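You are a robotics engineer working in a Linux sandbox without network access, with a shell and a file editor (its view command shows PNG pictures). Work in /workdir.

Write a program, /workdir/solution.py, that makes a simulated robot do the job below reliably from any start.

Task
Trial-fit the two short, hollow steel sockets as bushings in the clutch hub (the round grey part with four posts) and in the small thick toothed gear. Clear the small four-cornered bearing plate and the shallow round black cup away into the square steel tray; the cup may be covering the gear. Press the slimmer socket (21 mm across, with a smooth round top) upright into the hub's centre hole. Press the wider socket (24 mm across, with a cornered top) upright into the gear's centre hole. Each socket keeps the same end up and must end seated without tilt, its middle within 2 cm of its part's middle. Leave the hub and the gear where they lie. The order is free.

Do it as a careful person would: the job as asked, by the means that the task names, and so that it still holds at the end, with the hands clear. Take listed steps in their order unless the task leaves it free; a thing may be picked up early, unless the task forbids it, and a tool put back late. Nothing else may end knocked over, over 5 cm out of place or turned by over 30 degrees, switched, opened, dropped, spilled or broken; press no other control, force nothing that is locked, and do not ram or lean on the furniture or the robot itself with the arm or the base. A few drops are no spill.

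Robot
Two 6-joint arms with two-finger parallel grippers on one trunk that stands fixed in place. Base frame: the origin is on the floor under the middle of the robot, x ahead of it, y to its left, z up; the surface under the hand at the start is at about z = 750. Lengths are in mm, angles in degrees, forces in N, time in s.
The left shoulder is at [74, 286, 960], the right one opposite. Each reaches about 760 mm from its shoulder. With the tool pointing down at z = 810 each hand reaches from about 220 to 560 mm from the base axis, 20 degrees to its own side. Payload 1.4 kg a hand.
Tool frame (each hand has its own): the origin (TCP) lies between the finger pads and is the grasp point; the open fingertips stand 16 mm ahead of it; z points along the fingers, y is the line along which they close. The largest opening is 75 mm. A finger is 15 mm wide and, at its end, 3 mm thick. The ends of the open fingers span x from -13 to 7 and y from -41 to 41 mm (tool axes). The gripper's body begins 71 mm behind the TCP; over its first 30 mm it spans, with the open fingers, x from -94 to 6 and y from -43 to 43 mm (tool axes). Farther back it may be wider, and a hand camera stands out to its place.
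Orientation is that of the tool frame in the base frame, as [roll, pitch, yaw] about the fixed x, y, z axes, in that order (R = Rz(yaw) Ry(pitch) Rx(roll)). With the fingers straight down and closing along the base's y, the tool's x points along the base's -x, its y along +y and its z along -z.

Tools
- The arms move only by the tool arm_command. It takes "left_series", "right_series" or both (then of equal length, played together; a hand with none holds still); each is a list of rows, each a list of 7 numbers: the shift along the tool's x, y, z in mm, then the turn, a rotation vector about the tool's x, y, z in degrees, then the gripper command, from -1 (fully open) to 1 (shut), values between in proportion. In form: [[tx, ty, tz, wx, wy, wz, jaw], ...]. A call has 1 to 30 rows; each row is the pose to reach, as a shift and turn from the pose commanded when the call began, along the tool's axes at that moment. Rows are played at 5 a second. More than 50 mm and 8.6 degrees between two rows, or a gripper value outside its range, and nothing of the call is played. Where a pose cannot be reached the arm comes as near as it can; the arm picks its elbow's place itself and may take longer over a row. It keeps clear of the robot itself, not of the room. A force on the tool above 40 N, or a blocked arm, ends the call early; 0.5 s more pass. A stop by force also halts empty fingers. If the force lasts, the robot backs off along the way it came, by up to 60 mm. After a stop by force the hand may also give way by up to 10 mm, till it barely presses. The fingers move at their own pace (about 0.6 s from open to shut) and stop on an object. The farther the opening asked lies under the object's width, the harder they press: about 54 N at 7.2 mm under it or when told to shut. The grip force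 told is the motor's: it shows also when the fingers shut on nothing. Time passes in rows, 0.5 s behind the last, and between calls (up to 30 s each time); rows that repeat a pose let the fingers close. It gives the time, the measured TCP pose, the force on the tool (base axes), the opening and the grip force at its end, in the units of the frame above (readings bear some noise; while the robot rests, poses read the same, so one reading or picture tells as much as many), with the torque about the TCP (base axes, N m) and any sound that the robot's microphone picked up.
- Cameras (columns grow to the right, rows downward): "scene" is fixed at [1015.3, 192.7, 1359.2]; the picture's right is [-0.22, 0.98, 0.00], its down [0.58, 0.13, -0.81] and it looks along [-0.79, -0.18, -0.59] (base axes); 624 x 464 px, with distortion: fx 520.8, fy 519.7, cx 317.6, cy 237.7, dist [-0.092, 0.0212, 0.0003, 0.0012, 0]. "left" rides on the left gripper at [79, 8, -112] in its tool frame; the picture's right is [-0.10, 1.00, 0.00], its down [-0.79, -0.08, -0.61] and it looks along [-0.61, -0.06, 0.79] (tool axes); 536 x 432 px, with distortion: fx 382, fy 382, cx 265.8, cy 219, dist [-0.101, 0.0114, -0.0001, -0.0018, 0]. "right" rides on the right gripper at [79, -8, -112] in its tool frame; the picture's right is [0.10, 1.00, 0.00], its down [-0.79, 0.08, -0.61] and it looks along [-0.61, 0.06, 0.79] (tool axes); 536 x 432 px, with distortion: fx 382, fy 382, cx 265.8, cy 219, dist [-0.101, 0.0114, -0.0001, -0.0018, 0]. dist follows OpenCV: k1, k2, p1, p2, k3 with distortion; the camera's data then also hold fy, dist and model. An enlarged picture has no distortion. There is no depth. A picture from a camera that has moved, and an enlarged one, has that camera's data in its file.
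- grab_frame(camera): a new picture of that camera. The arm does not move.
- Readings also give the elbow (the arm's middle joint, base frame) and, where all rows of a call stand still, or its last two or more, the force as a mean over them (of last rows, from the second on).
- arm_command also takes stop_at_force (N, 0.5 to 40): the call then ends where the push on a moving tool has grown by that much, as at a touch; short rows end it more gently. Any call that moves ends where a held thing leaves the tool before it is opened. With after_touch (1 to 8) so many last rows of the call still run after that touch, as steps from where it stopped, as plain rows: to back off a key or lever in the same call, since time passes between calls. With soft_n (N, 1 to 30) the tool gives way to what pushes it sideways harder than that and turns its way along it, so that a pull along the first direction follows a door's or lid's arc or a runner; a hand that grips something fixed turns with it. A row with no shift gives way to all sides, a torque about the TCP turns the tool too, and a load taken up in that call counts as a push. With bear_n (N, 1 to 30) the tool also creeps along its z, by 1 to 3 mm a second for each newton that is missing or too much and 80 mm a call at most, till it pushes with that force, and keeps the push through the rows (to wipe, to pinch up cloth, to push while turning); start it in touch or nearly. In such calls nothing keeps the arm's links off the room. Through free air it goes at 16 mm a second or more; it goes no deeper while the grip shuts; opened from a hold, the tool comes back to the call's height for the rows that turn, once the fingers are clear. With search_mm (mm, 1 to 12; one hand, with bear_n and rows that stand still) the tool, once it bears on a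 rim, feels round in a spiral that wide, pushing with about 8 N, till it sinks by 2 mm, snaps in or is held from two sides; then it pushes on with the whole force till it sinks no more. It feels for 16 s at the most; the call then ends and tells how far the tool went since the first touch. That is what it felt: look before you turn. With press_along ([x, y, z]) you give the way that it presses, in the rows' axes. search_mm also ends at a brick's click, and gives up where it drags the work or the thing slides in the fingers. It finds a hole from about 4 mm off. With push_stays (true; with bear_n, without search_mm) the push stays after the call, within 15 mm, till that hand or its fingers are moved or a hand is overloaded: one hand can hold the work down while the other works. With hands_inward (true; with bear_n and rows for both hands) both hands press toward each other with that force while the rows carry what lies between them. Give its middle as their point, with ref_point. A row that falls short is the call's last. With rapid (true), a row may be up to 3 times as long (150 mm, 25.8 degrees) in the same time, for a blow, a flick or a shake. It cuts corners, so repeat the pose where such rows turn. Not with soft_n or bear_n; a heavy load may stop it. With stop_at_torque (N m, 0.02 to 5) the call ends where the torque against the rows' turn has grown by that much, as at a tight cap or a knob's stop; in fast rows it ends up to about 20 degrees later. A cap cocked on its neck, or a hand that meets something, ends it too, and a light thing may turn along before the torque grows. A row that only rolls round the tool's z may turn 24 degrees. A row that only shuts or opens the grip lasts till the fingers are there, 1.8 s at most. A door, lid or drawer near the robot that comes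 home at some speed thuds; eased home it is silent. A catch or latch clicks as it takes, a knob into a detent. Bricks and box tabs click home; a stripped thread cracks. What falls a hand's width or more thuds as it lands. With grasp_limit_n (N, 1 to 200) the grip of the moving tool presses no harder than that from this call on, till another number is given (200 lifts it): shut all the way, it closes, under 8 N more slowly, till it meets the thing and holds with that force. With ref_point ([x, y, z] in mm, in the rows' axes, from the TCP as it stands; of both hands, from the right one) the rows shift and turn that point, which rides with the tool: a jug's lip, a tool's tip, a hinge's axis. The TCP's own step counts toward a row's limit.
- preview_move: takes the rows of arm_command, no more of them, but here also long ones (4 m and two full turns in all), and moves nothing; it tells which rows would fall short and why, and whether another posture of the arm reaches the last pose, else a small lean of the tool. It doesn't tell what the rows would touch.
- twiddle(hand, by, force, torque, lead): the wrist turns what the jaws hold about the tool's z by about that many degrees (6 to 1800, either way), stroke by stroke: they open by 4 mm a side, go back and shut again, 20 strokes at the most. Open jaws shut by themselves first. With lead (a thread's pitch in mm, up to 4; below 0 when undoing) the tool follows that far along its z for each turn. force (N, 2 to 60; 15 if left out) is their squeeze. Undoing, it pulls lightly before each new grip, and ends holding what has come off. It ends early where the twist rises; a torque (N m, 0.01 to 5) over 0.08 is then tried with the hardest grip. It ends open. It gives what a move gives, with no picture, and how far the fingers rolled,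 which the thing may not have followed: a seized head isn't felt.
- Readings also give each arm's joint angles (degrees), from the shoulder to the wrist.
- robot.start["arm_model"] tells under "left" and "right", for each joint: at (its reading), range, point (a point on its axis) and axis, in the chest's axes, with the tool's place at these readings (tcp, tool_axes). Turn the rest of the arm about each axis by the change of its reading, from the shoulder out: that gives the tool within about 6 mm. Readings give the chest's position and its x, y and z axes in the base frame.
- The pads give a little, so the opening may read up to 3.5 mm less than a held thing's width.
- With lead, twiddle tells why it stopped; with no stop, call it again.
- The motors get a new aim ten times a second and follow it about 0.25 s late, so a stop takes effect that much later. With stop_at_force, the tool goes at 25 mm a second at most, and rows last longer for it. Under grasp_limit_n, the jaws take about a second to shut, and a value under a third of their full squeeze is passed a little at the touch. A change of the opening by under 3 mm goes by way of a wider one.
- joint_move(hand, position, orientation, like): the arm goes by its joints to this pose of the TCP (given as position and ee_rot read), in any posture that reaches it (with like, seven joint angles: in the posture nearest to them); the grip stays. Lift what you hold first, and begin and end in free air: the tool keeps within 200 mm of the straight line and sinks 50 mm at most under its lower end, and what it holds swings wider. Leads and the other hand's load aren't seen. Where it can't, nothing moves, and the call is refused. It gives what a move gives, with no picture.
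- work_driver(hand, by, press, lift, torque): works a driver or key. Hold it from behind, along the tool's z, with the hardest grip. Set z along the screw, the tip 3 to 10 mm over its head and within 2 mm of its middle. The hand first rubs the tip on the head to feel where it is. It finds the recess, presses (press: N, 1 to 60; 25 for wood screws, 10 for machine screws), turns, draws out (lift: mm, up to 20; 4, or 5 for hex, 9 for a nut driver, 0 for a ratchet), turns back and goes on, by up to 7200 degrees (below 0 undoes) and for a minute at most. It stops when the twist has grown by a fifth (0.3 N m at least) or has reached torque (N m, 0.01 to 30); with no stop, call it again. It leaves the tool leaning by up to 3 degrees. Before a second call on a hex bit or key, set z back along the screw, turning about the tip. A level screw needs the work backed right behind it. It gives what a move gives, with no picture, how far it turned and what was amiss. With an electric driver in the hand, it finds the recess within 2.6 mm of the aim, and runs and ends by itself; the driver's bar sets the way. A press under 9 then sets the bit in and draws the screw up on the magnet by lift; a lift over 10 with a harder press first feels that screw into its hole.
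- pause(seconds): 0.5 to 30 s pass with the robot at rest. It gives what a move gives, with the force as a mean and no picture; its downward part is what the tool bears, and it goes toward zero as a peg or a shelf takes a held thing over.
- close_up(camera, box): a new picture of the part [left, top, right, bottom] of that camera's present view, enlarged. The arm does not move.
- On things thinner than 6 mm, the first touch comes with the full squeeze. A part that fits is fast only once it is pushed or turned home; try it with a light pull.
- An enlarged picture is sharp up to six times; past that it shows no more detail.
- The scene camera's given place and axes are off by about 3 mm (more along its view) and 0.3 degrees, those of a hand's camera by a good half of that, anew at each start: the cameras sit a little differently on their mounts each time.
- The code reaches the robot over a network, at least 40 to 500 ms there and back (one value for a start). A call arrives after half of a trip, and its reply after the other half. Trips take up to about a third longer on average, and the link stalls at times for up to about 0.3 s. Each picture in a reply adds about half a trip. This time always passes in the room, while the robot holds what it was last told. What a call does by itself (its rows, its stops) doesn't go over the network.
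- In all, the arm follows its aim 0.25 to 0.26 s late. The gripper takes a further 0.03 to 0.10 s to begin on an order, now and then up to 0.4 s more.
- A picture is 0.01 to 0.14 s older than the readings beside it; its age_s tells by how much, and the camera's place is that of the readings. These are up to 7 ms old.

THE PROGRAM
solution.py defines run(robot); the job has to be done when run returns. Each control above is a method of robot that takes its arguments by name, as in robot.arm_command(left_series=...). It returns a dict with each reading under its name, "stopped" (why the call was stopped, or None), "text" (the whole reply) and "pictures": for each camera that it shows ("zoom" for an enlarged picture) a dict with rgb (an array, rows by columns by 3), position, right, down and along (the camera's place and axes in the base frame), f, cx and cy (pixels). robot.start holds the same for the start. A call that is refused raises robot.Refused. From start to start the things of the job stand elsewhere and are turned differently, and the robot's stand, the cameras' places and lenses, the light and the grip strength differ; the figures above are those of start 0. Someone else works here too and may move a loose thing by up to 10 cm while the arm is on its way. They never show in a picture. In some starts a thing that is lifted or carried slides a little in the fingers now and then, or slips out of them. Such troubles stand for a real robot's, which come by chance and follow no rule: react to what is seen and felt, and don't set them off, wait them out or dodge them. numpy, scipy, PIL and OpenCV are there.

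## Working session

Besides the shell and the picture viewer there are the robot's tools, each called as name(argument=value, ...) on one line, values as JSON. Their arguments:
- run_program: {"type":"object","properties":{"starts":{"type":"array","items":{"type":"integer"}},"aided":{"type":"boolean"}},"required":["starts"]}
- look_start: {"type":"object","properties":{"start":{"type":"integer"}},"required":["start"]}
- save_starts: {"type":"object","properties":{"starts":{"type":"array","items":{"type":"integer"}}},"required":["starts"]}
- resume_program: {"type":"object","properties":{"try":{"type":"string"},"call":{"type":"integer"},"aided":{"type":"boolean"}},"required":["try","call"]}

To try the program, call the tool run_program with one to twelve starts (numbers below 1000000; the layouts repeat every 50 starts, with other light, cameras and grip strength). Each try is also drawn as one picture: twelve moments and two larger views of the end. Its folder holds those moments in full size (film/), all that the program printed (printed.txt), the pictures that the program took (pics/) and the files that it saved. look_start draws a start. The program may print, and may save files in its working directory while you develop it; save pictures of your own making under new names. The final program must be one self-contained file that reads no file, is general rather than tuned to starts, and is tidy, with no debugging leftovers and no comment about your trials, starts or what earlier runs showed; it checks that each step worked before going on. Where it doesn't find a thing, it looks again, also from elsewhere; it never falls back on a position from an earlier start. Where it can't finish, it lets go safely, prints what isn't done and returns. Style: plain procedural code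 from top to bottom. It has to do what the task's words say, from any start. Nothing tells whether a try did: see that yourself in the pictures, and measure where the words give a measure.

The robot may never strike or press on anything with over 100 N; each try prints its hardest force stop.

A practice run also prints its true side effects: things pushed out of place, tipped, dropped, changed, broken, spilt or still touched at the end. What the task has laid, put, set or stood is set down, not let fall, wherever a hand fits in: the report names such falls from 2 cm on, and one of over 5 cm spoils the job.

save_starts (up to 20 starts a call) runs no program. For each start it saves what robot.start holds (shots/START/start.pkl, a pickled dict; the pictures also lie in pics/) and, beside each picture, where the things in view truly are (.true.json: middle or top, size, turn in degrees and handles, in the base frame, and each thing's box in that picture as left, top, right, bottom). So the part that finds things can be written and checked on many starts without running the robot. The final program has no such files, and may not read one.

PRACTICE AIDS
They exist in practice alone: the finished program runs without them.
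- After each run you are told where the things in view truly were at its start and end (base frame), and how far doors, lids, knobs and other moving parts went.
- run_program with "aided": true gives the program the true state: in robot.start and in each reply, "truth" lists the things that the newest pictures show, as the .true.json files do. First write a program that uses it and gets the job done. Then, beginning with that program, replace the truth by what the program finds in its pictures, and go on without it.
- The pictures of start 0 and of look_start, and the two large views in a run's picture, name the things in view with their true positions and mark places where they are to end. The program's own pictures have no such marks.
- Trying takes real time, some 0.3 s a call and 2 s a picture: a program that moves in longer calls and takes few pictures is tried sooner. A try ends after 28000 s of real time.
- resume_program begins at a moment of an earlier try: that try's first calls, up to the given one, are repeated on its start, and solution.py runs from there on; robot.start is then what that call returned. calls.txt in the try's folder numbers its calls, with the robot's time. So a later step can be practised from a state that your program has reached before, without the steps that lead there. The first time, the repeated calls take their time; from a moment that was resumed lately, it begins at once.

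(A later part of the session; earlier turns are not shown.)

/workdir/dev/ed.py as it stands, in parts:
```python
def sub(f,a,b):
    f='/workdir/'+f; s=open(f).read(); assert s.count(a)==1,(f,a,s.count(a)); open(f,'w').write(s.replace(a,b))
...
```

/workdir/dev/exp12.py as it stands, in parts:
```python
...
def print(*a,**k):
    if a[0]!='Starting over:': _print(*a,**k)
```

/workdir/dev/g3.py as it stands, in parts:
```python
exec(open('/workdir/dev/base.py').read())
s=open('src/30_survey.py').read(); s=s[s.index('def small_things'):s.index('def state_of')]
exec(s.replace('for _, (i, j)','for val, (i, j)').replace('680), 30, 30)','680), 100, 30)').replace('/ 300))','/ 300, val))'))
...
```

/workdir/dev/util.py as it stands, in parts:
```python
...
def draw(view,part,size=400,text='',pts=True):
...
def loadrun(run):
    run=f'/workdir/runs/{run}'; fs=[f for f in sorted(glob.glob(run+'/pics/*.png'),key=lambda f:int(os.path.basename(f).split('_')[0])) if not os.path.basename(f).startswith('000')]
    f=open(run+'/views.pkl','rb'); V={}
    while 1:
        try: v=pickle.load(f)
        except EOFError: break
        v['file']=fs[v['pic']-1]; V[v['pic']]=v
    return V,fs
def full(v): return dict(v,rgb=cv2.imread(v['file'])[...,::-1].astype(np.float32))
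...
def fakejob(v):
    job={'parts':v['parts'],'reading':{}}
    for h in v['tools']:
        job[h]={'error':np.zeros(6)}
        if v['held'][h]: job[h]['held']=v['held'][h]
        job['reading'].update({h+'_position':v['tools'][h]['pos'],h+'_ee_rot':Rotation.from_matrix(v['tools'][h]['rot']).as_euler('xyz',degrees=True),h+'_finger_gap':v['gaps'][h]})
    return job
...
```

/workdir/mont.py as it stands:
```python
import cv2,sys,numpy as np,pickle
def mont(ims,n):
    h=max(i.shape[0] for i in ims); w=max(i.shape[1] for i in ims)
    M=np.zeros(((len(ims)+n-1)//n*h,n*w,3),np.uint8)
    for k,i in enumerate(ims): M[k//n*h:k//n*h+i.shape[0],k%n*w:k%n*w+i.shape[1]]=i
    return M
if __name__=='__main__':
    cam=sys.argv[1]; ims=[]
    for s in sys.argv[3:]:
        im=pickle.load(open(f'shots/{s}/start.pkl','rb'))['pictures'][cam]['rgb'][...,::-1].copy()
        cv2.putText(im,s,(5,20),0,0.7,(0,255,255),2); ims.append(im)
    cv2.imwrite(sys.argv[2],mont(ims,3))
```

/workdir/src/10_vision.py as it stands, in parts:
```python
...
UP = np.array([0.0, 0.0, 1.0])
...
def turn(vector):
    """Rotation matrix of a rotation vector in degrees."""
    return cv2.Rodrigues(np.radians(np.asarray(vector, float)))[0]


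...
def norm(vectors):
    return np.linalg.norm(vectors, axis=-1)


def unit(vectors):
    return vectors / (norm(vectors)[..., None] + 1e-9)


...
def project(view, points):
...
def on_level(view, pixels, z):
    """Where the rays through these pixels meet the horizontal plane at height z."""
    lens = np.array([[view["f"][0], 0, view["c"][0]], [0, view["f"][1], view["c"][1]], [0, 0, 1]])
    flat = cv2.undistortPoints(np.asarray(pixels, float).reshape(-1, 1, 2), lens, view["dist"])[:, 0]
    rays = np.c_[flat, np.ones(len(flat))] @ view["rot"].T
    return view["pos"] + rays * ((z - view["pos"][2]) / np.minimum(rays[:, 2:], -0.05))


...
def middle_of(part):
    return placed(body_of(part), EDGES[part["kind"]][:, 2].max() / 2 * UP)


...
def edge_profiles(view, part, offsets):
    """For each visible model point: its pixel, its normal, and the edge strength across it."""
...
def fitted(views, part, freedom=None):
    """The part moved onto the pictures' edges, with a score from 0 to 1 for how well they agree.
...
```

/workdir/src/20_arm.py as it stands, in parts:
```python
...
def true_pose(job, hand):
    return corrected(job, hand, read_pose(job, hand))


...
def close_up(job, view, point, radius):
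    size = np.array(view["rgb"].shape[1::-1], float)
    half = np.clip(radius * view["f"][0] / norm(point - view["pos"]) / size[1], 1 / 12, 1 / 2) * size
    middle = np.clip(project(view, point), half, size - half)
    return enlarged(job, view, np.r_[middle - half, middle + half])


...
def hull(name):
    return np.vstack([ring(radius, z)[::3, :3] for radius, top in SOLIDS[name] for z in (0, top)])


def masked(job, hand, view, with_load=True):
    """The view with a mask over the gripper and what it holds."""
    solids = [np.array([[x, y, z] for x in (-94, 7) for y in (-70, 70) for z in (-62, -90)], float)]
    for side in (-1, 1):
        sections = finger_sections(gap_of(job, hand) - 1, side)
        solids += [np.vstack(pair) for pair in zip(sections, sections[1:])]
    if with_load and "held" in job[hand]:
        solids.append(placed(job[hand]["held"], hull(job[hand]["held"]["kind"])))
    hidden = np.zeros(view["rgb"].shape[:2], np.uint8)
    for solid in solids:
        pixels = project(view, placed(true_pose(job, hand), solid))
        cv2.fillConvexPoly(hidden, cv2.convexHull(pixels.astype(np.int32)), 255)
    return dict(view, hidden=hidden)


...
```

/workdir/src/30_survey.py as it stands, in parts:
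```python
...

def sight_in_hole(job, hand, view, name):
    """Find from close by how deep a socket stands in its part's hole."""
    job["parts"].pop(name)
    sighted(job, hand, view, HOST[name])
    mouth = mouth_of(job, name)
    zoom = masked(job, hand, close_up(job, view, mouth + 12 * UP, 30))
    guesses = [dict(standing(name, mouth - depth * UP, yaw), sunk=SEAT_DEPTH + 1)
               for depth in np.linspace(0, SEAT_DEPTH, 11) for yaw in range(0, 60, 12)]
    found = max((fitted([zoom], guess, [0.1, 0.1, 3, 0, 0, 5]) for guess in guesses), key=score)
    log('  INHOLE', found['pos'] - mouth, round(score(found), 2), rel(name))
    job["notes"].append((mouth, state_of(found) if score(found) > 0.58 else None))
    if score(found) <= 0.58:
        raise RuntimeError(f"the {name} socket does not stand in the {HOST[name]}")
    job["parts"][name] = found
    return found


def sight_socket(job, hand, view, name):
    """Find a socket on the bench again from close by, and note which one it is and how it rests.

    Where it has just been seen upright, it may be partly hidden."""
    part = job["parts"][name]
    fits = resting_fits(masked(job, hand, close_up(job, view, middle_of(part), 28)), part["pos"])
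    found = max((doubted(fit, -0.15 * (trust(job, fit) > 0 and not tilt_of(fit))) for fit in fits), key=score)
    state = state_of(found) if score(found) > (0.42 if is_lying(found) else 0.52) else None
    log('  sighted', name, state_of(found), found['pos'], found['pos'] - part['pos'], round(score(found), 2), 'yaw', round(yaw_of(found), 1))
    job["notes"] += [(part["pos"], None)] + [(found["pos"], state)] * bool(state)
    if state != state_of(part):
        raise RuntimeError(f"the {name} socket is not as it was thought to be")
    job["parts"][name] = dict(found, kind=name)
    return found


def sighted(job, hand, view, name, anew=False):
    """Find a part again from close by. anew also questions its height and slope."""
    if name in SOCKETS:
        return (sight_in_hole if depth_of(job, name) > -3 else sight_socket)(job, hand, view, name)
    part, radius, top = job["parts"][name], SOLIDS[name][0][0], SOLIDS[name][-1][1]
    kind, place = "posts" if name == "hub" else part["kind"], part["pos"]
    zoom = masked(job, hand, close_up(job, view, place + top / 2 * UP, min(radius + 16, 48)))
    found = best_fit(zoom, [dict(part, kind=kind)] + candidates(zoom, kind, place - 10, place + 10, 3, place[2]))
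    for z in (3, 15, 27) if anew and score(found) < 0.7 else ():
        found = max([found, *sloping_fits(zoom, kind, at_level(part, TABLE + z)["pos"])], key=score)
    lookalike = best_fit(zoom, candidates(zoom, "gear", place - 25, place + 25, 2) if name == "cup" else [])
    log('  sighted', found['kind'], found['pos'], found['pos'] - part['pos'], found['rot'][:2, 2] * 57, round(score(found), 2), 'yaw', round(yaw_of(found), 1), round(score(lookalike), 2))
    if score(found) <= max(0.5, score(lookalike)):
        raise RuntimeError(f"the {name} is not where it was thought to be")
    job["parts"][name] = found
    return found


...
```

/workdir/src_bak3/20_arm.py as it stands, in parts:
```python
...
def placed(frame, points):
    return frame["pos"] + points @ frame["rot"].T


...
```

```bash
cd /workdir && cat src/50_handle.py src/60_press.py src/70_run.py
```

```text
# ---------------------------------------------------------------- picking up, carrying and setting down

def hover(job, name, planner):
    """Bring the best hand over a part from high above, and plan anew once it has seen where it truly is.

    Gives the plan, or None if no hand reaches."""
    hands = list(HANDS)
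    while plan := planner(job, name, hands):
        hand = plan["hand"]
        swing_to(job, hand, joints_for(job, hand, plan["pose"])[0])
        look(job, hand)
        reach_out(job, hand, shifted(plan["pose"], 105 * UP))
        sure = look(job, hand)["sure"]
        if plan := planner(job, name, [hand]):
            reach_out(job, hand, shifted(plan["pose"], 70 * UP))
            if look(job, hand)["sure"] or sure:
                break
            job[hand]["failed"].append(plan["pose"])
            raise RuntimeError(f"the {hand} hand cannot tell where it is")
        hands.remove(hand)
        park(job, hand)
    return plan


def approach(job, name, planner, again=True):
    """Bring a hand's open fingers just above a part. Gives the plan, or None if no hand reaches.

    Where the part turns out to rest quite otherwise, the hand comes a second time."""
    part, plan = job["parts"][name], hover(job, name, planner)
    if not plan:
        job["notes"].append((part["pos"], None))
        return None
    hand = plan["hand"]
    job[hand]["gap"] = opening(job, name)
    view = settle(job, hand, shifted(plan["pose"], 30 * UP), 2.5)
    change = relative(body_of(part), body_of(sighted(job, hand, view, name, anew=True)))
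    if again and (norm(change["pos"]) > 12 or change["rot"][2, 2] < 0.99):
        park(job, hand)
        return approach(job, name, planner, again=False)
    return plan


def shut_on(job, hand, name):
    gap, part = job[hand]["gap"], job["parts"][name]
    set_gap(job, hand, 0)
    if not -4 < gap_of(job, hand) - GRIP_WIDTH[part["kind"]] < 4 + 3 * is_lying(part):
        set_gap(job, hand, gap)
        raise RuntimeError(f"the fingers have missed the {name}")
    look(job, hand)


def lower_round(job, name, hand, heading, lean):
    """Lower the open fingers round a part, following it if they brush it along."""
    part = job["parts"][name]
    if tilt_of(part):
        settle(job, hand, shifted(grip_on(job, name, heading, lean), 20 * UP), 2.5)
    for _ in range(3):
        pose = grip_on(job, name, heading, lean)
        view = settle(job, hand, pose, 1.5)
        if not arrived(job, hand, pose, 2.3):
            job[hand]["failed"].append(pose)
            raise RuntimeError(f"the fingers did not get round the {name}")
        if not tilt_of(part) and norm(sighted(job, hand, view, name)["pos"] - part["pos"]) > 5:
            raise RuntimeError(f"the {name} has moved")
        if arrived(job, hand, grip_on(job, name, heading, lean), 2):
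            break


def pick_up(job, name, plan):
    """Close the fingers on a part. Gives the heading of the grip."""
    hand, heading = plan["hand"], squared_up(job["parts"][name], plan["heading"])
    tilt = tilt_along(job["parts"][name], heading)
    lower_round(job, name, hand, heading, plan["lean"])
    shut_on(job, hand, name)
    part, tool = job["parts"].pop(name), true_pose(job, hand)
    held = relative(tool, compose(part, body_of(resting(name, np.zeros(3), heading - yaw_of(part), tilt))))
    job[hand].update(origin=tool, held={"kind": name, "pos": held["pos"] * [1, 0, 1], "rot": held["rot"]})
    return heading


def holding_pose(job, hand, foot, heading, tilt=0.0):
    """The tool's pose at which the held part stands at foot, upright or tilted so that its far edge is low."""
    held = job[hand]["held"]
    rot = turn([0, 0, heading]) @ turn([0, tilt, 0]) @ held["rot"].T
    return {"pos": foot - rot @ held["pos"], "rot": rot}


def carry(job, hand, goal):
    """Take the held part to above the goal, no higher than the things on the way call for. Gives the last view."""
    load = placed(job[hand]["held"], hull(job[hand]["held"]["kind"]) * [1.2, 1.2, 1])
    start, goal = (shifted(pose, (TABLE - placed(pose, load)[:, 2].min()) * UP) for pose in (true_pose(job, hand), goal))
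    change = np.r_[goal["pos"] - start["pos"], turn_vector(goal["rot"] @ start["rot"].T)]
    points = np.vstack([*gripper_points(gap_of(job, hand)), load])
    swept = np.vstack([placed(nudged(start, change * share), points) for share in np.linspace(0, 1, 30)])
    height = next((h for h in range(19, 250, 3) if clearance(job, swept + h * UP) > 8), 250)
    settle(job, hand, shifted(start, height * UP), 3)
    legs = int(norm(change[:3]) / 110) + 1
    for leg in range(1, legs + 1):
        straight(job, hand, shifted(nudged(start, change * leg / legs), height * UP), 12)
        view = look(job, hand)
    return view


def release(job, hand, widening):
    """Stop pushing, open the fingers and note where the part has been left."""
    straight(job, hand, true_pose(job, hand), push=NO_FORCE)
    part = compose(true_pose(job, hand), job[hand].pop("held"))
    job["parts"][part["kind"]] = part
    set_gap(job, hand, gap_of(job, hand) + widening)


def set_down(job, hand, pose):
    settle(job, hand, shifted(pose, 7 * UP), 2)
    straight(job, hand, shifted(pose, -UP), 2, push=-3 * UP)
    release(job, hand, 11)


def check_tray(job, view):
    place = job["parts"]["tray"]["pos"]
    views = [view, close_up(job, job["scene"], place, 230)]
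    found = [tray for view in views for tray in candidates(view, "tray", place - 120, place + 120, 1)]
    log('  check_tray', [t['pos'] - place for t in found])
    if not any(norm(tray["pos"] - place) < 9 for tray in found):
        raise RuntimeError("the tray is not where it was")


def push_plate_nearer(job):
    """Slide a plate that lies too far out for a grip, bearing lightly on it."""
    plan, foot = hover(job, "plate", best_push), job["parts"]["plate"]["pos"]
    if not plan:
        raise RuntimeError("the plate is out of easy reach")
    hand, way = plan["hand"], unit(plan["shift"])
    job[hand]["gap"] = 0
    job[hand]["failed"].append(plan["pose"])
    plate = sighted(job, hand, settle(job, hand, shifted(plan["pose"], 25 * UP), 5), "plate")
    pose = shifted(plan["pose"], plate["pos"] - foot)
    settle(job, hand, shifted(pose, 10 * UP), 4)
    if norm((true_pose(job, hand)["pos"] - pose["pos"])[:2]) > 5:
        raise RuntimeError("the fingers fall short of the plate")
    for travel in np.linspace(0, RUN_UP + norm(plan["shift"]), 4):
        straight(job, hand, shifted(pose, travel * way), 3, push=-4 * UP + 2 * way * (travel > 0))
        look(job, hand)
    straight(job, hand, shifted(true_pose(job, hand), 5 * UP), push=NO_FORCE)
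    job["parts"]["plate"] = shifted(plate, plan["shift"])


def clear_away(job, name):
    plan = approach(job, name, best_plan)
    if not plan and name == "plate":
        return push_plate_nearer(job)
    if not plan:
        raise RuntimeError(f"no hand reaches both the {name} and the tray")
    hand, lean = plan["hand"], plan["lean"]
    pick_up(job, name, plan)
    _, spot, heading = best_delivery(job, hand, name, lean, gap_of(job, hand))
    if spot is None:
        raise RuntimeError("the tray is out of reach")
    pose = holding_pose(job, hand, spot, heading)
    check_tray(job, carry(job, hand, pose))
    set_down(job, hand, pose)


def stand_up(job, name):
    """Stand a fallen socket on its foot. Where one grip will not do, leave it lying handy for the next."""
    plan = approach(job, name, best_righting)
    if not plan:
        raise RuntimeError(f"no hand gets round the fallen {name} socket")
    hand, part = plan["hand"], job["parts"][name]
    _, spot, heading = turning_spot(job, hand, name)
    if spot is None:
        raise RuntimeError(f"there is no room for standing the {name} socket up")
    tilt = parting_tilt(tilt_along(part, pick_up(job, name, plan)), plan["lean"])
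    lowest = (hull(name) @ turn([0, tilt, 0]).T)[:, 2].min()
    pose = holding_pose(job, hand, spot - lowest * UP, heading, tilt)
    carry(job, hand, pose)
    set_down(job, hand, pose)
    job["notes"].clear()


# ---------------------------------------------------------------- pressing a socket in

ENTRY_FORCE = {"wide": 15.0, "slim": 19.0}
SEAT_FORCE = {"wide": 19.0, "slim": 24.0}
TWIST_STEP = 5.0
SPLINE_FROM_POST, SPLINE_PITCH = 12.6, 15.0


def foot_of(job, hand):
    return placed(true_pose(job, hand), job[hand]["held"]["pos"])


def in_step(job, name, heading):
    """The nearest heading at which the held socket can mesh with the hub's splines."""
    if name == "slim":
        return heading + wrap(yaw_of(job["parts"]["hub"]) + SPLINE_FROM_POST - heading, SPLINE_PITCH)
    return heading


def rock(job, hand, heading, tilt, force, swings):
    """Bear on the socket where it is, twisting it to and fro. Gives its foot's place from the hole's mouth."""
    name, foot, frame = job[hand]["held"]["kind"], foot_of(job, hand), turn([0, 0, heading])
    aside = ((foot - mouth_of(job, name)) @ frame)[1]
    poses = [holding_pose(job, hand, foot, heading + twist, tilt) for twist in [0] + [3, 4, 0, -3, -4, 0] * swings]
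    straight(job, hand, poses[0], push=force * frame @ [0.1, np.clip(-0.05 * aside, -0.1, 0.1), -1], then=poses[1:])
    view = look(job, hand)
    host = fitted([view], fitted([view], job["parts"][HOST[name]]))
    job["parts"][HOST[name]] = host if score(host) > 0.65 else sighted(job, hand, view, HOST[name])
    off = (foot_of(job, hand) - mouth_of(job, name)) @ frame
    log('  ROCK hd %.0f t%.0f' % (heading, tilt), off, 'ph %.0f' % (heading - in_step(job, name, heading)), 'Fz', job['reading'][hand + '_ft_force'][2], rel(name))
    return off


def is_cocked(off):
    """Whether the hand has run on beyond the hole, as when the socket hangs on its rim and swings in the fingers."""
    return off[0] > 2.8 and off[2] > -8 or norm(off[:2]) > 6


def land(job, hand, name, heading):
    """Set the tilted socket down just short of its hole, so that its low edge dips into it."""
    mouth = mouth_of(job, name)
    pose = holding_pose(job, hand, mouth + turn([0, 0, heading]) @ [-2.5, 0, 0], heading, HOOK_TILT)
    settle(job, hand, shifted(pose, 5 * UP), 1.3)
    for below in (2, 4, 6):
        straight(job, hand, shifted(pose, -below * UP), 2, push=NO_FORCE)
        if foot_of(job, hand)[2] < mouth[2] + 0.5:
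            break
    log('  LAND', below, (foot_of(job, hand) - mouth) @ turn([0, 0, heading]))


def twist_in(job, hand, name, headings):
    """Press the low edge against the hole's wall and turn on through the headings till the socket sinks.

    Gives the heading at which it did, or None."""
    rim, yaw = -1.0, yaw_of(job["parts"][HOST[name]])
    for heading in headings:
        off = rock(job, hand, heading, HOOK_TILT, ENTRY_FORCE[name], 1)
        rim = max(rim, off[2])
        turned = abs(wrap(yaw_of(job["parts"][HOST[name]]) - yaw, 90))
        if not is_cocked(off) and (off[2] < rim - 0.9 or turned > 3):
            heading = in_step(job, name, heading)
            off = rock(job, hand, heading, HOOK_TILT / 3, ENTRY_FORCE[name], int(off[2] > rim - 5))
        if is_cocked(off):
            break
        if off[2] < rim - 3.2 or turned > 9:
            return heading
    return None


def grip_higher(job, hand, name, heading):
    """Shift the fingers to the top of a socket that has entered its hole."""
    release(job, hand, 8)
    socket = standing(name, sight_in_hole(job, hand, look(job, hand), name)["pos"], heading)
    lean = np.degrees(np.arccos(-true_pose(job, hand)["rot"][2, 2])) + HOOK_TILT / 3
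    settle(job, hand, grip_pose(name, socket["pos"], heading, lean, PRESS_LEVEL), 1.5)
    shut_on(job, hand, name)
    job[hand]["held"] = relative(true_pose(job, hand), socket)
    del job["parts"][name]
    log('  REGRIP', job[hand]['held']['pos'], gap_of(job, hand), rel(name))


def push_home(job, hand, name, heading):
    """Stand the socket upright and press it down till it sinks no more. Gives its depth."""
    depth = 0.0
    for count in range(12):
        off = rock(job, hand, heading, 0, SEAT_FORCE[name], 2)
        progress, depth = -off[2] - depth, -off[2]
        if is_cocked(off):
            return 0.0
        if progress < 0.8 and (depth > SEAT_DEPTH - 2 or count > 3):
            break
    return depth


def lift_off(job, hand, name):
    """Raise the hand a little from the socket's part. If the part comes along, set it down again and give False."""
    straight(job, hand, true_pose(job, hand), push=NO_FORCE)
    look(job, hand)
    down, host = true_pose(job, hand), job["parts"][HOST[name]]
    view = settle(job, hand, shifted(down, 11 * UP), 3)
    guesses = [host, compose(true_pose(job, hand), relative(down, host))]
    for _ in range(3):
        guesses = [fitted([view], guess, [5, 5, 5, 2, 2, 5]) for guess in guesses]
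    stayed = max(guesses, key=score)["pos"][2] < TABLE + 2.5
    log('  LIFT', stayed, [(g['pos'] - host['pos'], round(score(g), 2)) for g in guesses])
    if not stayed:
        straight(job, hand, down, 2, push=-2 * UP)
    return stayed


def leave_socket(job, hand, name):
    """Let go of a socket in its hole without taking its part along, and see how deep it stands."""
    release(job, hand, 6)
    for twist in (10, -20, 10):
        if lift_off(job, hand, name):
            break
        set_gap(job, hand, gap_of(job, hand))
        straight(job, hand, nudged(true_pose(job, hand), np.array([0, 0, 0, 0, 0, twist])), push=-6 * UP)
    settle(job, hand, shifted(true_pose(job, hand), 12 * UP), 3)
    set_gap(job, hand, OPENING[name])
    sight_in_hole(job, hand, look(job, hand), name)


def press_in(job, name):
    plan = approach(job, name, best_plan)
    if not plan:
        raise RuntimeError(f"no hand reaches both the {name} socket and the {HOST[name]}")
    hand, lean = plan["hand"], plan["lean"]
    entered = depth_of(job, name) > 2
    heading = pick_up(job, name, plan)
    if entered and (push_home(job, hand, name, heading) > 8 or not lift_off(job, hand, name)):
        return leave_socket(job, hand, name)
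    _, spot, middle = best_delivery(job, hand, name, lean, gap_of(job, hand))
    if spot is None:
        raise RuntimeError(f"the {HOST[name]} is out of reach")
    view = carry(job, hand, holding_pose(job, hand, spot, middle))
    for way in (1, -1, 1, -1):
        sight_load(job, hand, view)
        sighted(job, hand, view, HOST[name])
        headings = middle + wrap(in_step(job, name, middle) - middle, TWIST_STEP) + way * TWIST_STEP * np.r_[-4, -4:5]
        land(job, hand, name, headings[0])
        heading = twist_in(job, hand, name, headings)
        if heading is not None:
            grip_higher(job, hand, name, heading)
        if heading is not None and push_home(job, hand, name, heading) > 8 or not lift_off(job, hand, name):
            return leave_socket(job, hand, name)
        view = look(job, hand)
    raise RuntimeError(f"the {name} socket did not go in")


# ---------------------------------------------------------------- the job

ORDER = ("cup", "plate", "wide", "slim")
MOST_TRIES = 10


def is_done(job, name):
    return depth_of(job, name) > SEAT_DEPTH - 2 if name in SOCKETS else in_tray(job, name)


def put_back(job, hand):
    """Set down what the hand holds where it came from. A socket that sticks in its hole stays there."""
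    name = job[hand]["held"]["kind"]
    if name in SOCKETS and norm(foot_of(job, hand) - mouth_of(job, name) + 8 * UP) < 14 and not lift_off(job, hand, name):
        return leave_socket(job, hand, name)
    straight(job, hand, true_pose(job, hand), push=NO_FORCE)
    carry(job, hand, job[hand]["origin"])
    set_down(job, hand, job[hand]["origin"])


def let_go(job, hand):
    """Put back what the hand still holds, and take the hand out of the way."""
    for _ in range(3):
        try:
            if "held" in job[hand] and gap_of(job, hand) > 5:
                put_back(job, hand)
            job[hand].pop("held", None)
            park(job, hand)
            return
        except (RuntimeError, job["robot"].Refused) as trouble:
            log('TROUBLE in let_go', trouble)
            print("While letting go:", trouble)


def run(robot):
    job = {"robot": robot, "reading": robot.start, "parts": {}, "notes": []}
    for hand in HANDS:
        job[hand] = {"error": np.zeros(6), "lead": np.zeros(6), "strain": np.zeros(6), "force": NO_FORCE,
                     "gap": FULL_GAP, "failed": []}
        measure_mount(job, hand)
        let_go(job, hand)
    tries = dict.fromkeys(ORDER, 0)
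    while True:
        survey(job)
        undone = [name for name in ORDER if not is_done(job, name)]
        ready = [name for name in undone if tries[name] < MOST_TRIES and {name, HOST.get(name, "tray")} <= set(job["parts"])]
        if not ready:
            break
        name = ready[0]
        tries[name] += 1
        job["last resort"] = tries[name] > MOST_TRIES / 2
        log('STEP', name)
        step = clear_away if name not in SOCKETS else stand_up if tilt_of(job["parts"][name]) else press_in
        try:
            step(job, name)
        except (RuntimeError, robot.Refused) as trouble:
            log('TROUBLE', trouble)
            print("Starting over:", trouble)
        for hand in HANDS:
            let_go(job, hand)
    print("Not done: " + ", ".join(undone) if undone else "All done.")
```

```bash
cd /workdir && cat dev/hook.py dev/base.py dev/util.py; cat steps.sh lg.sh; ./steps.sh 040_start57
```

```text
# ======== development hooks
import pickle,time,sys
np.set_printoptions(precision=1,suppress=True,linewidth=200)
LOG=open('log.txt','w')
def log(*a): print(*a,file=LOG,flush=True)
NAMES={'clutch lifter plate':'plate','steel soaking tray':'tray','socket21':'slim','socket24':'wide','clutch hub':'hub','oil spinner cup':'cup','primary drive gear':'gear','low round stool':'stool'}
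TR={}; CF=open('calls.pkl','wb')
def rel(n):
    if n not in TR or HOST[n] not in TR: return ''
    return 'true %s H%d yaw %d tilt %d'%(np.subtract(TR[n]['centre'],TR[HOST[n]]['centre']).astype(int),TR[HOST[n]]['yaw'],wrap(TR[n]['yaw']-TR[HOST[n]]['yaw'],45),TR[n]['tilt'])
def note_truth(r):
    for t in r.get('truth') or []:
        n=t['name']
        if n=='socket': n+=str(int(t['size'][0]))
        if n in NAMES:
            n=NAMES[n]; k=lambda t:(t['centre'],t['yaw'],t['tilt'])
            if n not in TR or k(TR[n])!=k(t): log('      TRUE',n,*k(t),t['foot_top_z'])
            TR[n]=t
class Spy:
    def __init__(s,robot): s.r=robot; s.start=robot.start; s.Refused=robot.Refused; s.n=0; s.pic=0; note_truth(s.start)
    def __getattr__(s,name):
        def f(**kw):
            r=getattr(s.r,name)(**kw); s.n+=1
            if r.get('pictures'): s.pic+=1
            if name=='arm_command':
                h='left' if 'left_series' in kw else 'right'; o={k:v for k,v in kw.items() if 'series' not in k}
                ex={k:v for k,v in r.items() if not k.startswith(('left_','right_','chest')) and 'joints allow' not in k and k not in('text','truth','pictures','clock') and v is not None}
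                log('    #%d t%.0f'%(s.n,r['clock']),h[0],len(kw[h+'_series']),r[h+'_position'],'F',r[h+'_ft_force'],'gap',r[h+'_finger_gap'],r[h+'_gripper_force'],o or '','EXTRA' if ex else '',ex or '')
            if name=='arm_command': pickle.dump((s.n,kw,{k:v for k,v in r.items() if k not in('text','truth','pictures')}),CF); CF.flush()
            note_truth(r); r.pop('truth',None)
            return r
        return f
VF=open('views.pkl','wb')
def keep(job,v,tag):
    pickle.dump(dict({k:v[k] for k in('pos','rot','f','c','dist')},pic=job['robot'].pic,tag=tag,truth=dict(TR),sure=v.get('sure'),
        gaps={h:gap_of(job,h) for h in HANDS},held={h:job[h].get('held') for h in HANDS if h in job},
        tools={h:true_pose(job,h) for h in HANDS if h in job},parts={k:dict(p) for k,p in job['parts'].items() if p}),VF); VF.flush()
_look=look
def look(job,hand,*a):
    v=_look(job,hand,*a); p=true_pose(job,hand); keep(job,v,'look '+hand)
    log('    look pic',job['robot'].pic,hand[0],v.get('agreeing'),'tool',p['pos'],Rotation.from_matrix(p['rot']@DOWN).as_euler('ZYX',degrees=True),'shift',job[hand]['error'][:3],job[hand]['error'][3:])
    return v
_enlarged=enlarged
def enlarged(job,view,box):
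    f=sys._getframe(1); names=[]
    while f and len(names)<4: names.append(f.f_code.co_name); f=f.f_back
    v=_enlarged(job,view,box); keep(job,v,'zoom '+view['camera']+' '+' '.join(names))
    if 'mosaic' not in names: log('    zoom pic',job['robot'].pic,view['camera'])
    return v
_run=run
def run(robot):
    t=time.time(); robot=Spy(robot)
    try: _run(robot)
    except Exception as e:
        import traceback; log(traceback.format_exc()); print("CRASH",repr(e))
    finally: print('real %.0f s, cpu %.0f, calls %d, pics %d'%(time.time()-t,time.process_time(),robot.n,robot.pic))
import os,sys
os.chdir('/workdir'); sys.path.insert(0,'/workdir')
import glob as _g
for _f in sorted(_g.glob('src/*.py'))+['dev/util.py']: exec(compile(open(_f).read(),_f,'exec'))
import pickle,json,time,sys,glob,os
from mont import mont
np.set_printoptions(precision=2,suppress=True,linewidth=200)
NAMES={'clutch lifter plate':'plate','steel soaking tray':'tray','socket21':'slim','socket24':'wide','clutch hub':'hub','oil spinner cup':'cup','primary drive gear':'gear','low round stool':'stool'}
def truth(tr):
    T={}
    for t in tr:
        n=t['name']
        if n=='socket': n+=str(int(t['size'][0]))
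        if n in NAMES: T[NAMES[n]]=t
    return T
def loadpic(f):
    f=f.replace('.png',''); p=json.load(open(f+'.json')); p['rgb']=cv2.imread(f+'.png')[...,::-1]; return view_of(p)
def draw(view,part,size=400,text='',pts=True):
    P,_=outline(view,part); px=project(view,P); c=(px.max(0)+px.min(0))/2; h=(px.max(0)-px.min(0)).max()*0.7+5
    s=size/2/h; M=np.array([[s,0,size/2-c[0]*s],[0,s,size/2-c[1]*s]])
    im=cv2.warpAffine(view['rgb'],M,(size,size),flags=cv2.INTER_CUBIC)
    im=np.ascontiguousarray((255*(im.clip(0,255)/255)**0.7).astype(np.uint8)[...,::-1])
    if pts:
        for p in (px-c)*s+size/2: cv2.circle(im,tuple(np.round(p*8).astype(int)),6,(0,255,0),-1,cv2.LINE_AA,3)
    cv2.putText(im,text,(3,14),0,0.45,(0,255,255),1)
    return im
def loadrun(run):
    run=f'/workdir/runs/{run}'; fs=[f for f in sorted(glob.glob(run+'/pics/*.png'),key=lambda f:int(os.path.basename(f).split('_')[0])) if not os.path.basename(f).startswith('000')]
    f=open(run+'/views.pkl','rb'); V={}
    while 1:
        try: v=pickle.load(f)
        except EOFError: break
        v['file']=fs[v['pic']-1]; V[v['pic']]=v
    return V,fs
def full(v): return dict(v,rgb=cv2.imread(v['file'])[...,::-1].astype(np.float32))
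def loadcalls(run):
    f=open(f'/workdir/runs/{run}'+'/calls.pkl','rb'); C=[]
    while 1:
        try: C.append(pickle.load(f))
        except EOFError: return C
def calibrate(kind,fn,p0,scenes,free=[3,3,0,0,0,5],rounds=3,step=0.1):
    """scenes: list of (views, part). coordinate search on mean edge strength."""
    p=np.array(p0,float)
    def val(p):
        t=0
        for views,part in scenes:
            for v in views:
                _,_,_,ac,pw,_=edge_profiles(v,dict(part,edges=fn(p)),np.zeros(1)); t+=(ac/(pw+0.05**2)).mean()
        return t/sum(len(v) for v,_ in scenes)
    for r in range(rounds):
        scenes[:]=[(v,fitted(v,dict(q,edges=fn(p)),free)) for v,q in scenes]
        for i in range(len(p)):
            c=[p+np.eye(len(p))[i]*d*step for d in range(-8,9)]; p=max(c,key=val)
        print(p,round(val(p),3),np.array([q['score'] for _,q in scenes]))
    return p
def log(*a): pass
def fakejob(v):
    job={'parts':v['parts'],'reading':{}}
    for h in v['tools']:
        job[h]={'error':np.zeros(6)}
        if v['held'][h]: job[h]['held']=v['held'][h]
        job['reading'].update({h+'_position':v['tools'][h]['pos'],h+'_ee_rot':Rotation.from_matrix(v['tools'][h]['rot']).as_euler('xyz',degrees=True),h+'_finger_gap':v['gaps'][h]})
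    return job
def crop(v,p,r,size=230):
    im=cv2.imread(v['file']); c=project(v,np.array(p,float)); s=size/2/(r*v['f'][0]/norm(np.array(p)-v['pos']))
    return (255*(cv2.warpAffine(im,np.array([[s,0,size/2-c[0]*s],[0,s,size/2-c[1]*s]]),(size,size),flags=cv2.INTER_CUBIC)/255)**0.7).astype(np.uint8)
def surveys(run):
    V,fs=loadrun(run); vs=[v for v in V.values() if 'scene' in v['tag'] and 'mosaic' in v['tag']]
    return [vs[i:i+16] for i in range(0,len(vs),16)],V
def true_in_scene(v,name):
    P=v['parts']; TR=v['truth']; N=[n for n in('hub','tray','gear','cup','plate') if n in P and n in TR]
    M=cv2.estimateAffinePartial2D(np.array([TR[n]['centre'][:2] for n in N]),np.array([P[n]['pos'][:2] for n in N]),method=cv2.RANSAC,ransacReprojThreshold=4)[0]
    return np.r_[M@np.r_[TR[name]['centre'][:2],1],TR[name]['centre'][2]]
def latest_runs(pat='02[1-9]'):
    R={}
    for r in sorted(glob.glob(f'/workdir/runs/{pat}_*')): R[int(r.split('start')[1])]=os.path.basename(r)
    return [R[k] for k in sorted(R)]
#!/bin/bash
# steps.sh run [pattern]
grep -E "${2:-^(STEP|TROUBLE|SURVEY|Trace|.*Error)}" /workdir/runs/$1/log.txt | sed 's/np.float64//g; s/array//g; s/\(\.[0-9][0-9]\)[0-9]*/\1/g; s/[](),[]//g; s/\. / /g; s/  */ /g; s/SURVEY/S/; s/ true//g; s/as it was thought to be//; s/where it was thought to be/there/' | cut -c1-110 | uniq | tr '\n' ';' | sed 's/STEP/\n*/g'; echo
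#!/bin/bash
# lg.sh run step-index [lines]
awk '/^STEP/{n++} n=='$2 /workdir/runs/$1/log.txt | grep -vE "search|options|zoom" | sed 's/  */ /g; s/np.float64//g; s/ shift.*\] \[/ tw[/; s/ look pic//; s/\.0,/,/g; s/\(\.[0-9]\)[0-9]*/\1/g; s/ t[0-9]* \([lr]\) / \1/; s/,//g; s/EXTRA {.stops so.*//; s/EXTRA.*hand):/STOP/; s/; the comm.*//; s/\(gap [0-9.]*\) [0-9.]*/\1/' | cut -c1-120 | head -${3:-60}

* cup;
* plate;TROUBLE the plate is not there;
* plate;TROUBLE the plate is not there;
* plate;TROUBLE the plate is not there;
* plate;TROUBLE the plate is not there;
* plate;TROUBLE the plate is not there;
* plate;TROUBLE the plate is not there;
* plate;TROUBLE the plate is not there;
* plate;TROUBLE the plate is not there;
* plate;TROUBLE the plate is not there;
* plate;TROUBLE the plate is not there;
* wide;
* slim;
```

```bash
cd /workdir && awk '/^STEP/{n++} n==2' runs/040_start57/log.txt | cut -c1-170 | head -70
```

```text
STEP plate
  plan plate 0.48995068437339173 ['left', np.float64(-10.5), 30]
    #82 t139 l 19 [335.4, 252.9, 1002.8] F [4.8, -0.2, 0.8] gap 74.8 0.0   
    look pic 61 l 470 tool [345.6 250.6 999.9] [-10.3  -1.1   1.4] shift [13.6 -8.1 -3.6] [1.  1.8 1. ]
    #84 t144 l 20 [629.4, 197.5, 894.1] F [-7.7, 1.6, 0.4] gap 74.8 0.1   
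    look pic 62 l 405 tool [636.7 194.8 889.3] [-10.7 -30.1   0.6] shift [12.5 -8.3 -2.5] [1.5 2.1 0.7]
  plan plate 0.48986134537422243 ['left', np.float64(-10.5), 30]
    #86 t146 l 5 [632.9, 195.1, 850.1] F [1.4, 0.1, 1.7] gap 74.8 0.1   
    look pic 63 l 360 tool [640.2 192.2 845.5] [-10.4 -30.2   0.1] shift [12.1 -8.7 -2.3] [1.4 2.2 0.8]
    #88 t150 l 10 [632.1, 195.1, 807.4] F [0.0, 0.3, 2.0] gap 45.8 0.0   
    look pic 64 l 216 tool [639.3 191.7 803.4] [-10.3 -30.2  -0.3] shift [12.2 -8.8 -1.7] [1.5 2.1 0.7]
    zoom pic 65 left
  sighted plate [644.7 191.2 750. ] [0.4 0.  0. ] [0. 0.] 0.73 yaw 39.2 0
    #91 t153 l 8 [631.0, 195.1, 774.3] F [-1.5, -0.4, 1.4] gap 45.8 0.0   
    #92 t154 l 5 [633.2, 195.9, 777.2] F [3.9, -1.0, 0.3] gap 45.8 0.0   
    look pic 66 l 58 tool [640.1 191.8 772.4] [-10.6 -30.1  -0. ] shift [12.4 -9.  -2.4] [1.6 1.9 0.7]
    zoom pic 67 left
  sighted plate [649.6 192.6 750. ] [4.9 1.4 0. ] [0. 0.] 0.41 yaw 60.4 0
TROUBLE the plate is not where it was thought to be
    #95 t158 l 13 [631.7, 196.8, 836.2] F [-1.1, 0.0, -2.4] gap 45.8 0.1   
    #96 t165 l 30 [214.3, 533.4, 1014.4] F [0.6, 0.7, 0.5] gap 74.8 0.0   
    #97 t166 l 4 [134.2, 571.8, 1005.8] F [0.5, 1.4, 2.4] gap 74.8 0.0   
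  search plate [644.4 191.3 750. ] [0. 0.] 0.96
  search stool [672.  398.2 750. ] [0. 0.] 0.96
  search hub [567.5  75.9 750. ] [0. 0.] 0.94
  search tray [510.3 244.7 750. ] [0. 0.] 0.92
  search gear [467.5 -63.1 750. ] [0. 0.] 0.91
  search cup [472.8 243.7 758. ] [0. 0.] 0.91
    zoom pic 85 scene
    zoom pic 86 scene
    zoom pic 87 scene
    zoom pic 88 scene
  options scene [(np.float64(0.8), 'wide', array([ 545., -133.]), 0), (np.float64(0.78), 'slim', array([358., 195.]), 0)]
```

```bash
cd /workdir && cat > /tmp/b.py <<'E'
exec(open('/workdir/dev/base.py').read())
V,fs=loadrun('040_start57')
ims=[]
for p in (64,65,66,67):
    v=full(V[p]); part=V[67]['parts']['plate']
    ims.append(draw(v,part,500,str(p)))
cv2.imwrite('v/a.png',np.vstack([np.hstack(ims[:2]),np.hstack(ims[2:])]))
E
python /tmp/b.py
```

```text
(no output)
```

View /workdir/v/a.png

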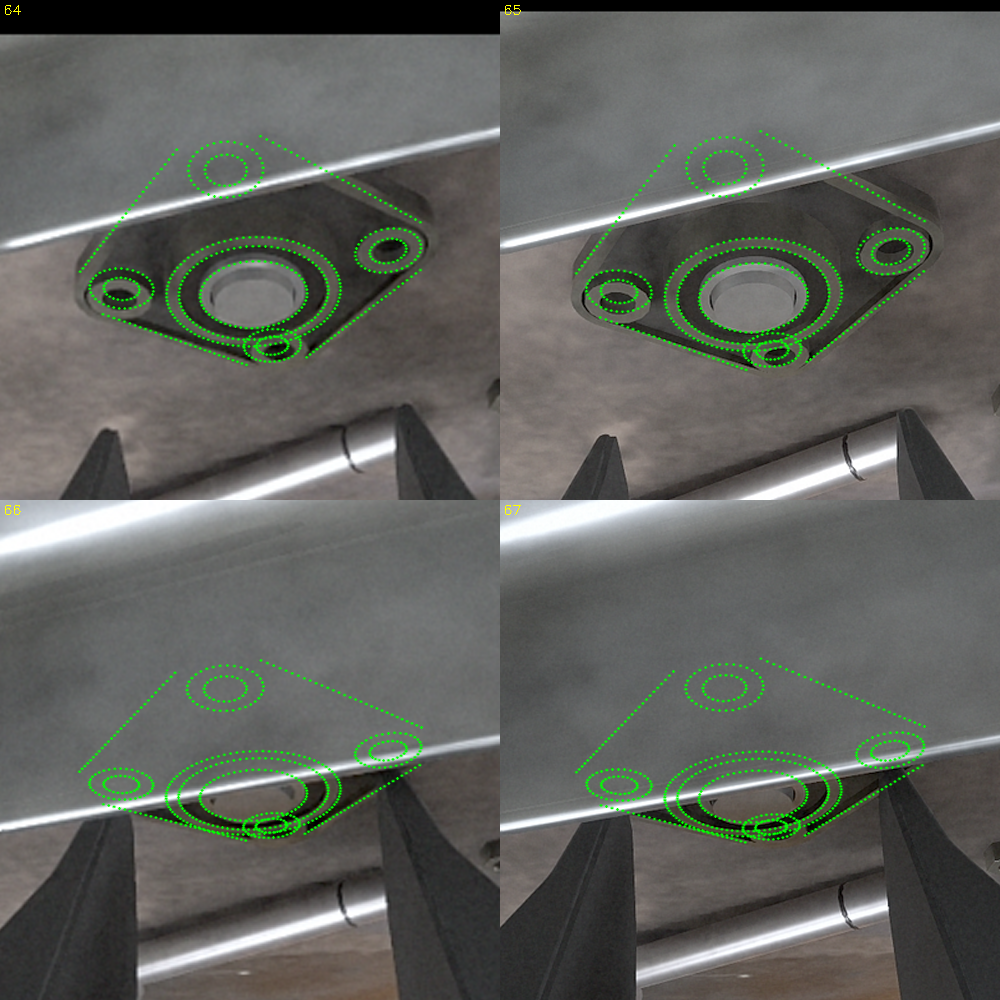

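```bash
cd /workdir && cp -r src src_bak6 && cat dev/ed.py && cat > /tmp/e.py <<'E'
exec(open('/workdir/dev/ed.py').read())
sub('src/20_arm.py','''def masked(job, hand, view, with_load=True):
    """The view with a mask over the gripper and what it holds."""
''','''def covered(view, solids):
    """The view with these convex solids added to its mask."""
    hidden = view["hidden"].copy() if "hidden" in view else np.zeros(view["rgb"].shape[:2], np.uint8)
    for solid in solids:
        if len(solid):
            cv2.fillConvexPoly(hidden, cv2.convexHull(project(view, solid).astype(np.int32)), 255)
    return dict(view, hidden=hidden)


def masked(job, hand, view, with_load=True):
    """The view with a mask over the gripper and what it holds."""
''')
sub('src/20_arm.py','''    hidden = np.zeros(view["rgb"].shape[:2], np.uint8)
    for solid in solids:
        pixels = project(view, placed(true_pose(job, hand), solid))
        cv2.fillConvexPoly(hidden, cv2.convexHull(pixels.astype(np.int32)), 255)
    return dict(view, hidden=hidden)
''','''    return covered(view, [placed(true_pose(job, hand), solid) for solid in solids])


def screened(job, view, place):
    """The view with a mask over the known things that stand between the camera and this place."""
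    wall, solids = np.array([[86, y, z] for y in np.linspace(-85, 85, 18) for z in (0, 41)]), []
    for name, part in job["parts"].items():
        if name == "tray":
            solids += [placed(part, wall @ turn([0, 0, side])) for side in range(0, 360, 90)]
        elif 20 < norm((part["pos"] - place)[:2]) < 130:
            solids.append(placed(part, hull(name)))
    back = unit((view["pos"] - place) * [1, 1, 0])
    return covered(view, [solid[((solid - place) @ back > 0) & (norm(solid - place) < 110)] for solid in solids])


def share_shown(view, part):
    return edge_profiles(view, part, np.zeros(1))[-1]
''')
sub('src/30_survey.py','''def sight_in_hole(job, hand, view, name):''','''def zoom_on(job, hand, view, point, radius):
    return screened(job, masked(job, hand, close_up(job, view, point, radius)), point)


def in_plain_view(job, view, name):
    part = job["parts"][name]
    return share_shown(screened(job, view, part["pos"]), part) > 0.6 * share_shown(view, part)


def sight_in_hole(job, hand, view, name):''')
sub('src/30_survey.py','masked(job, hand, close_up(job, view, mouth + 12 * UP, 30))','zoom_on(job, hand, view, mouth + 12 * UP, 30)')
sub('src/30_survey.py','masked(job, hand, close_up(job, view, middle_of(part), 28))','zoom_on(job, hand, view, middle_of(part), 28)')
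sub('src/30_survey.py','masked(job, hand, close_up(job, view, place + top / 2 * UP, min(radius + 16, 48)))','zoom_on(job, hand, view, place + top / 2 * UP, min(radius + 16, 48))')
E
python /tmp/e.py
cat > /tmp/b.py <<'E'
exec(open('/workdir/dev/base.py').read())
import glob
ims=[]
for run in sorted(glob.glob('runs/03[6-9]_*')+glob.glob('runs/040_*')):
    run=os.path.basename(run)
    try: V,fs=loadrun(run)
    except Exception as e: continue
    n=0
    for p,v in V.items():
        t=v['tag'].split()
        if t[0]=='zoom' and t[1]!='scene' and ('sighted' in t or 'sight_socket' in t or 'sight_in_hole' in t):
            job=fakejob(v)
            c=on_level(v,[[268,216]],760)[0]
            names=[k for k in v['parts'] if k not in('tray','stool')]
            name=min(names,key=lambda k:norm((v['parts'][k]['pos']-c)[:2])); part=v['parts'][name]
            w=masked(job,t[1],full(v)); s=screened(job,w,part['pos'])
            a,b=share_shown(w,part),share_shown(s,part)
            if b<a-0.03 and n<4:
                n+=1
                f1,f2=[fitted([x],fitted([x],part)) for x in (w,s)]
                print(run,p,name,t[-1],'%.2f %.2f'%(a,b),'score %.2f %.2f'%(f1['score'],f2['score']),f2['pos']-f1['pos'])
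                s['rgb']=s['rgb'].copy(); s['rgb'][...,0]+=40*(s['hidden']>0)
                ims.append(draw(s,f2,250,run+' %d'%p))
while len(ims)%4: ims.append(0*ims[0])
cv2.imwrite('v/a.png',np.vstack([np.hstack(ims[i:i+4]) for i in range(0,min(len(ims),16),4)]))
E
python /tmp/b.py
```

```text
def sub(f,a,b):
    f='/workdir/'+f; s=open(f).read(); assert s.count(a)==1,(f,a,s.count(a)); open(f,'w').write(s.replace(a,b))
def between(f,a,b,new):
    f='/workdir/'+f; s=open(f).read(); i=s.index(a); j=s.index(b,i) if b else len(s); open(f,'w').write(s[:i]+new+s[j:])
037_start8 75 plate pick_up 0.98 0.94 score 0.57 0.59 [-0.03  0.03  0.  ]
039_start108 343 slim approach 1.00 0.71 score 0.71 0.87 [ 0. -0.  0.]
039_start108 345 slim lower_round 1.00 0.54 score 0.48 0.86 [-0.01 -0.01  0.  ]
039_start108 371 slim approach 1.00 0.73 score 0.70 0.86 [ 0. -0.  0.]
039_start108 373 slim lower_round 1.00 0.50 score 0.47 0.85 [-0.01  0.01  0.  ]
039_start54 69 plate pick_up 0.95 0.91 score 0.51 0.53 [0.17 0.09 0.  ]
039_start54 98 plate pick_up 0.93 0.89 score 0.61 0.63 [ 0.04 -0.17  0.  ]
040_start57 65 plate clear_away 1.00 0.75 score 0.73 0.82 [-0.03  0.01  0.  ]
040_start57 67 plate pick_up 0.91 0.10 score 0.37 0.00 [-5.03  0.6   0.  ]
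040_start57 93 plate clear_away 1.00 0.79 score 0.73 0.83 [-0.01  0.01  0.  ]
040_start57 95 plate pick_up 0.92 0.18 score 0.40 0.00 [-4.14  9.17  0.  ]
```

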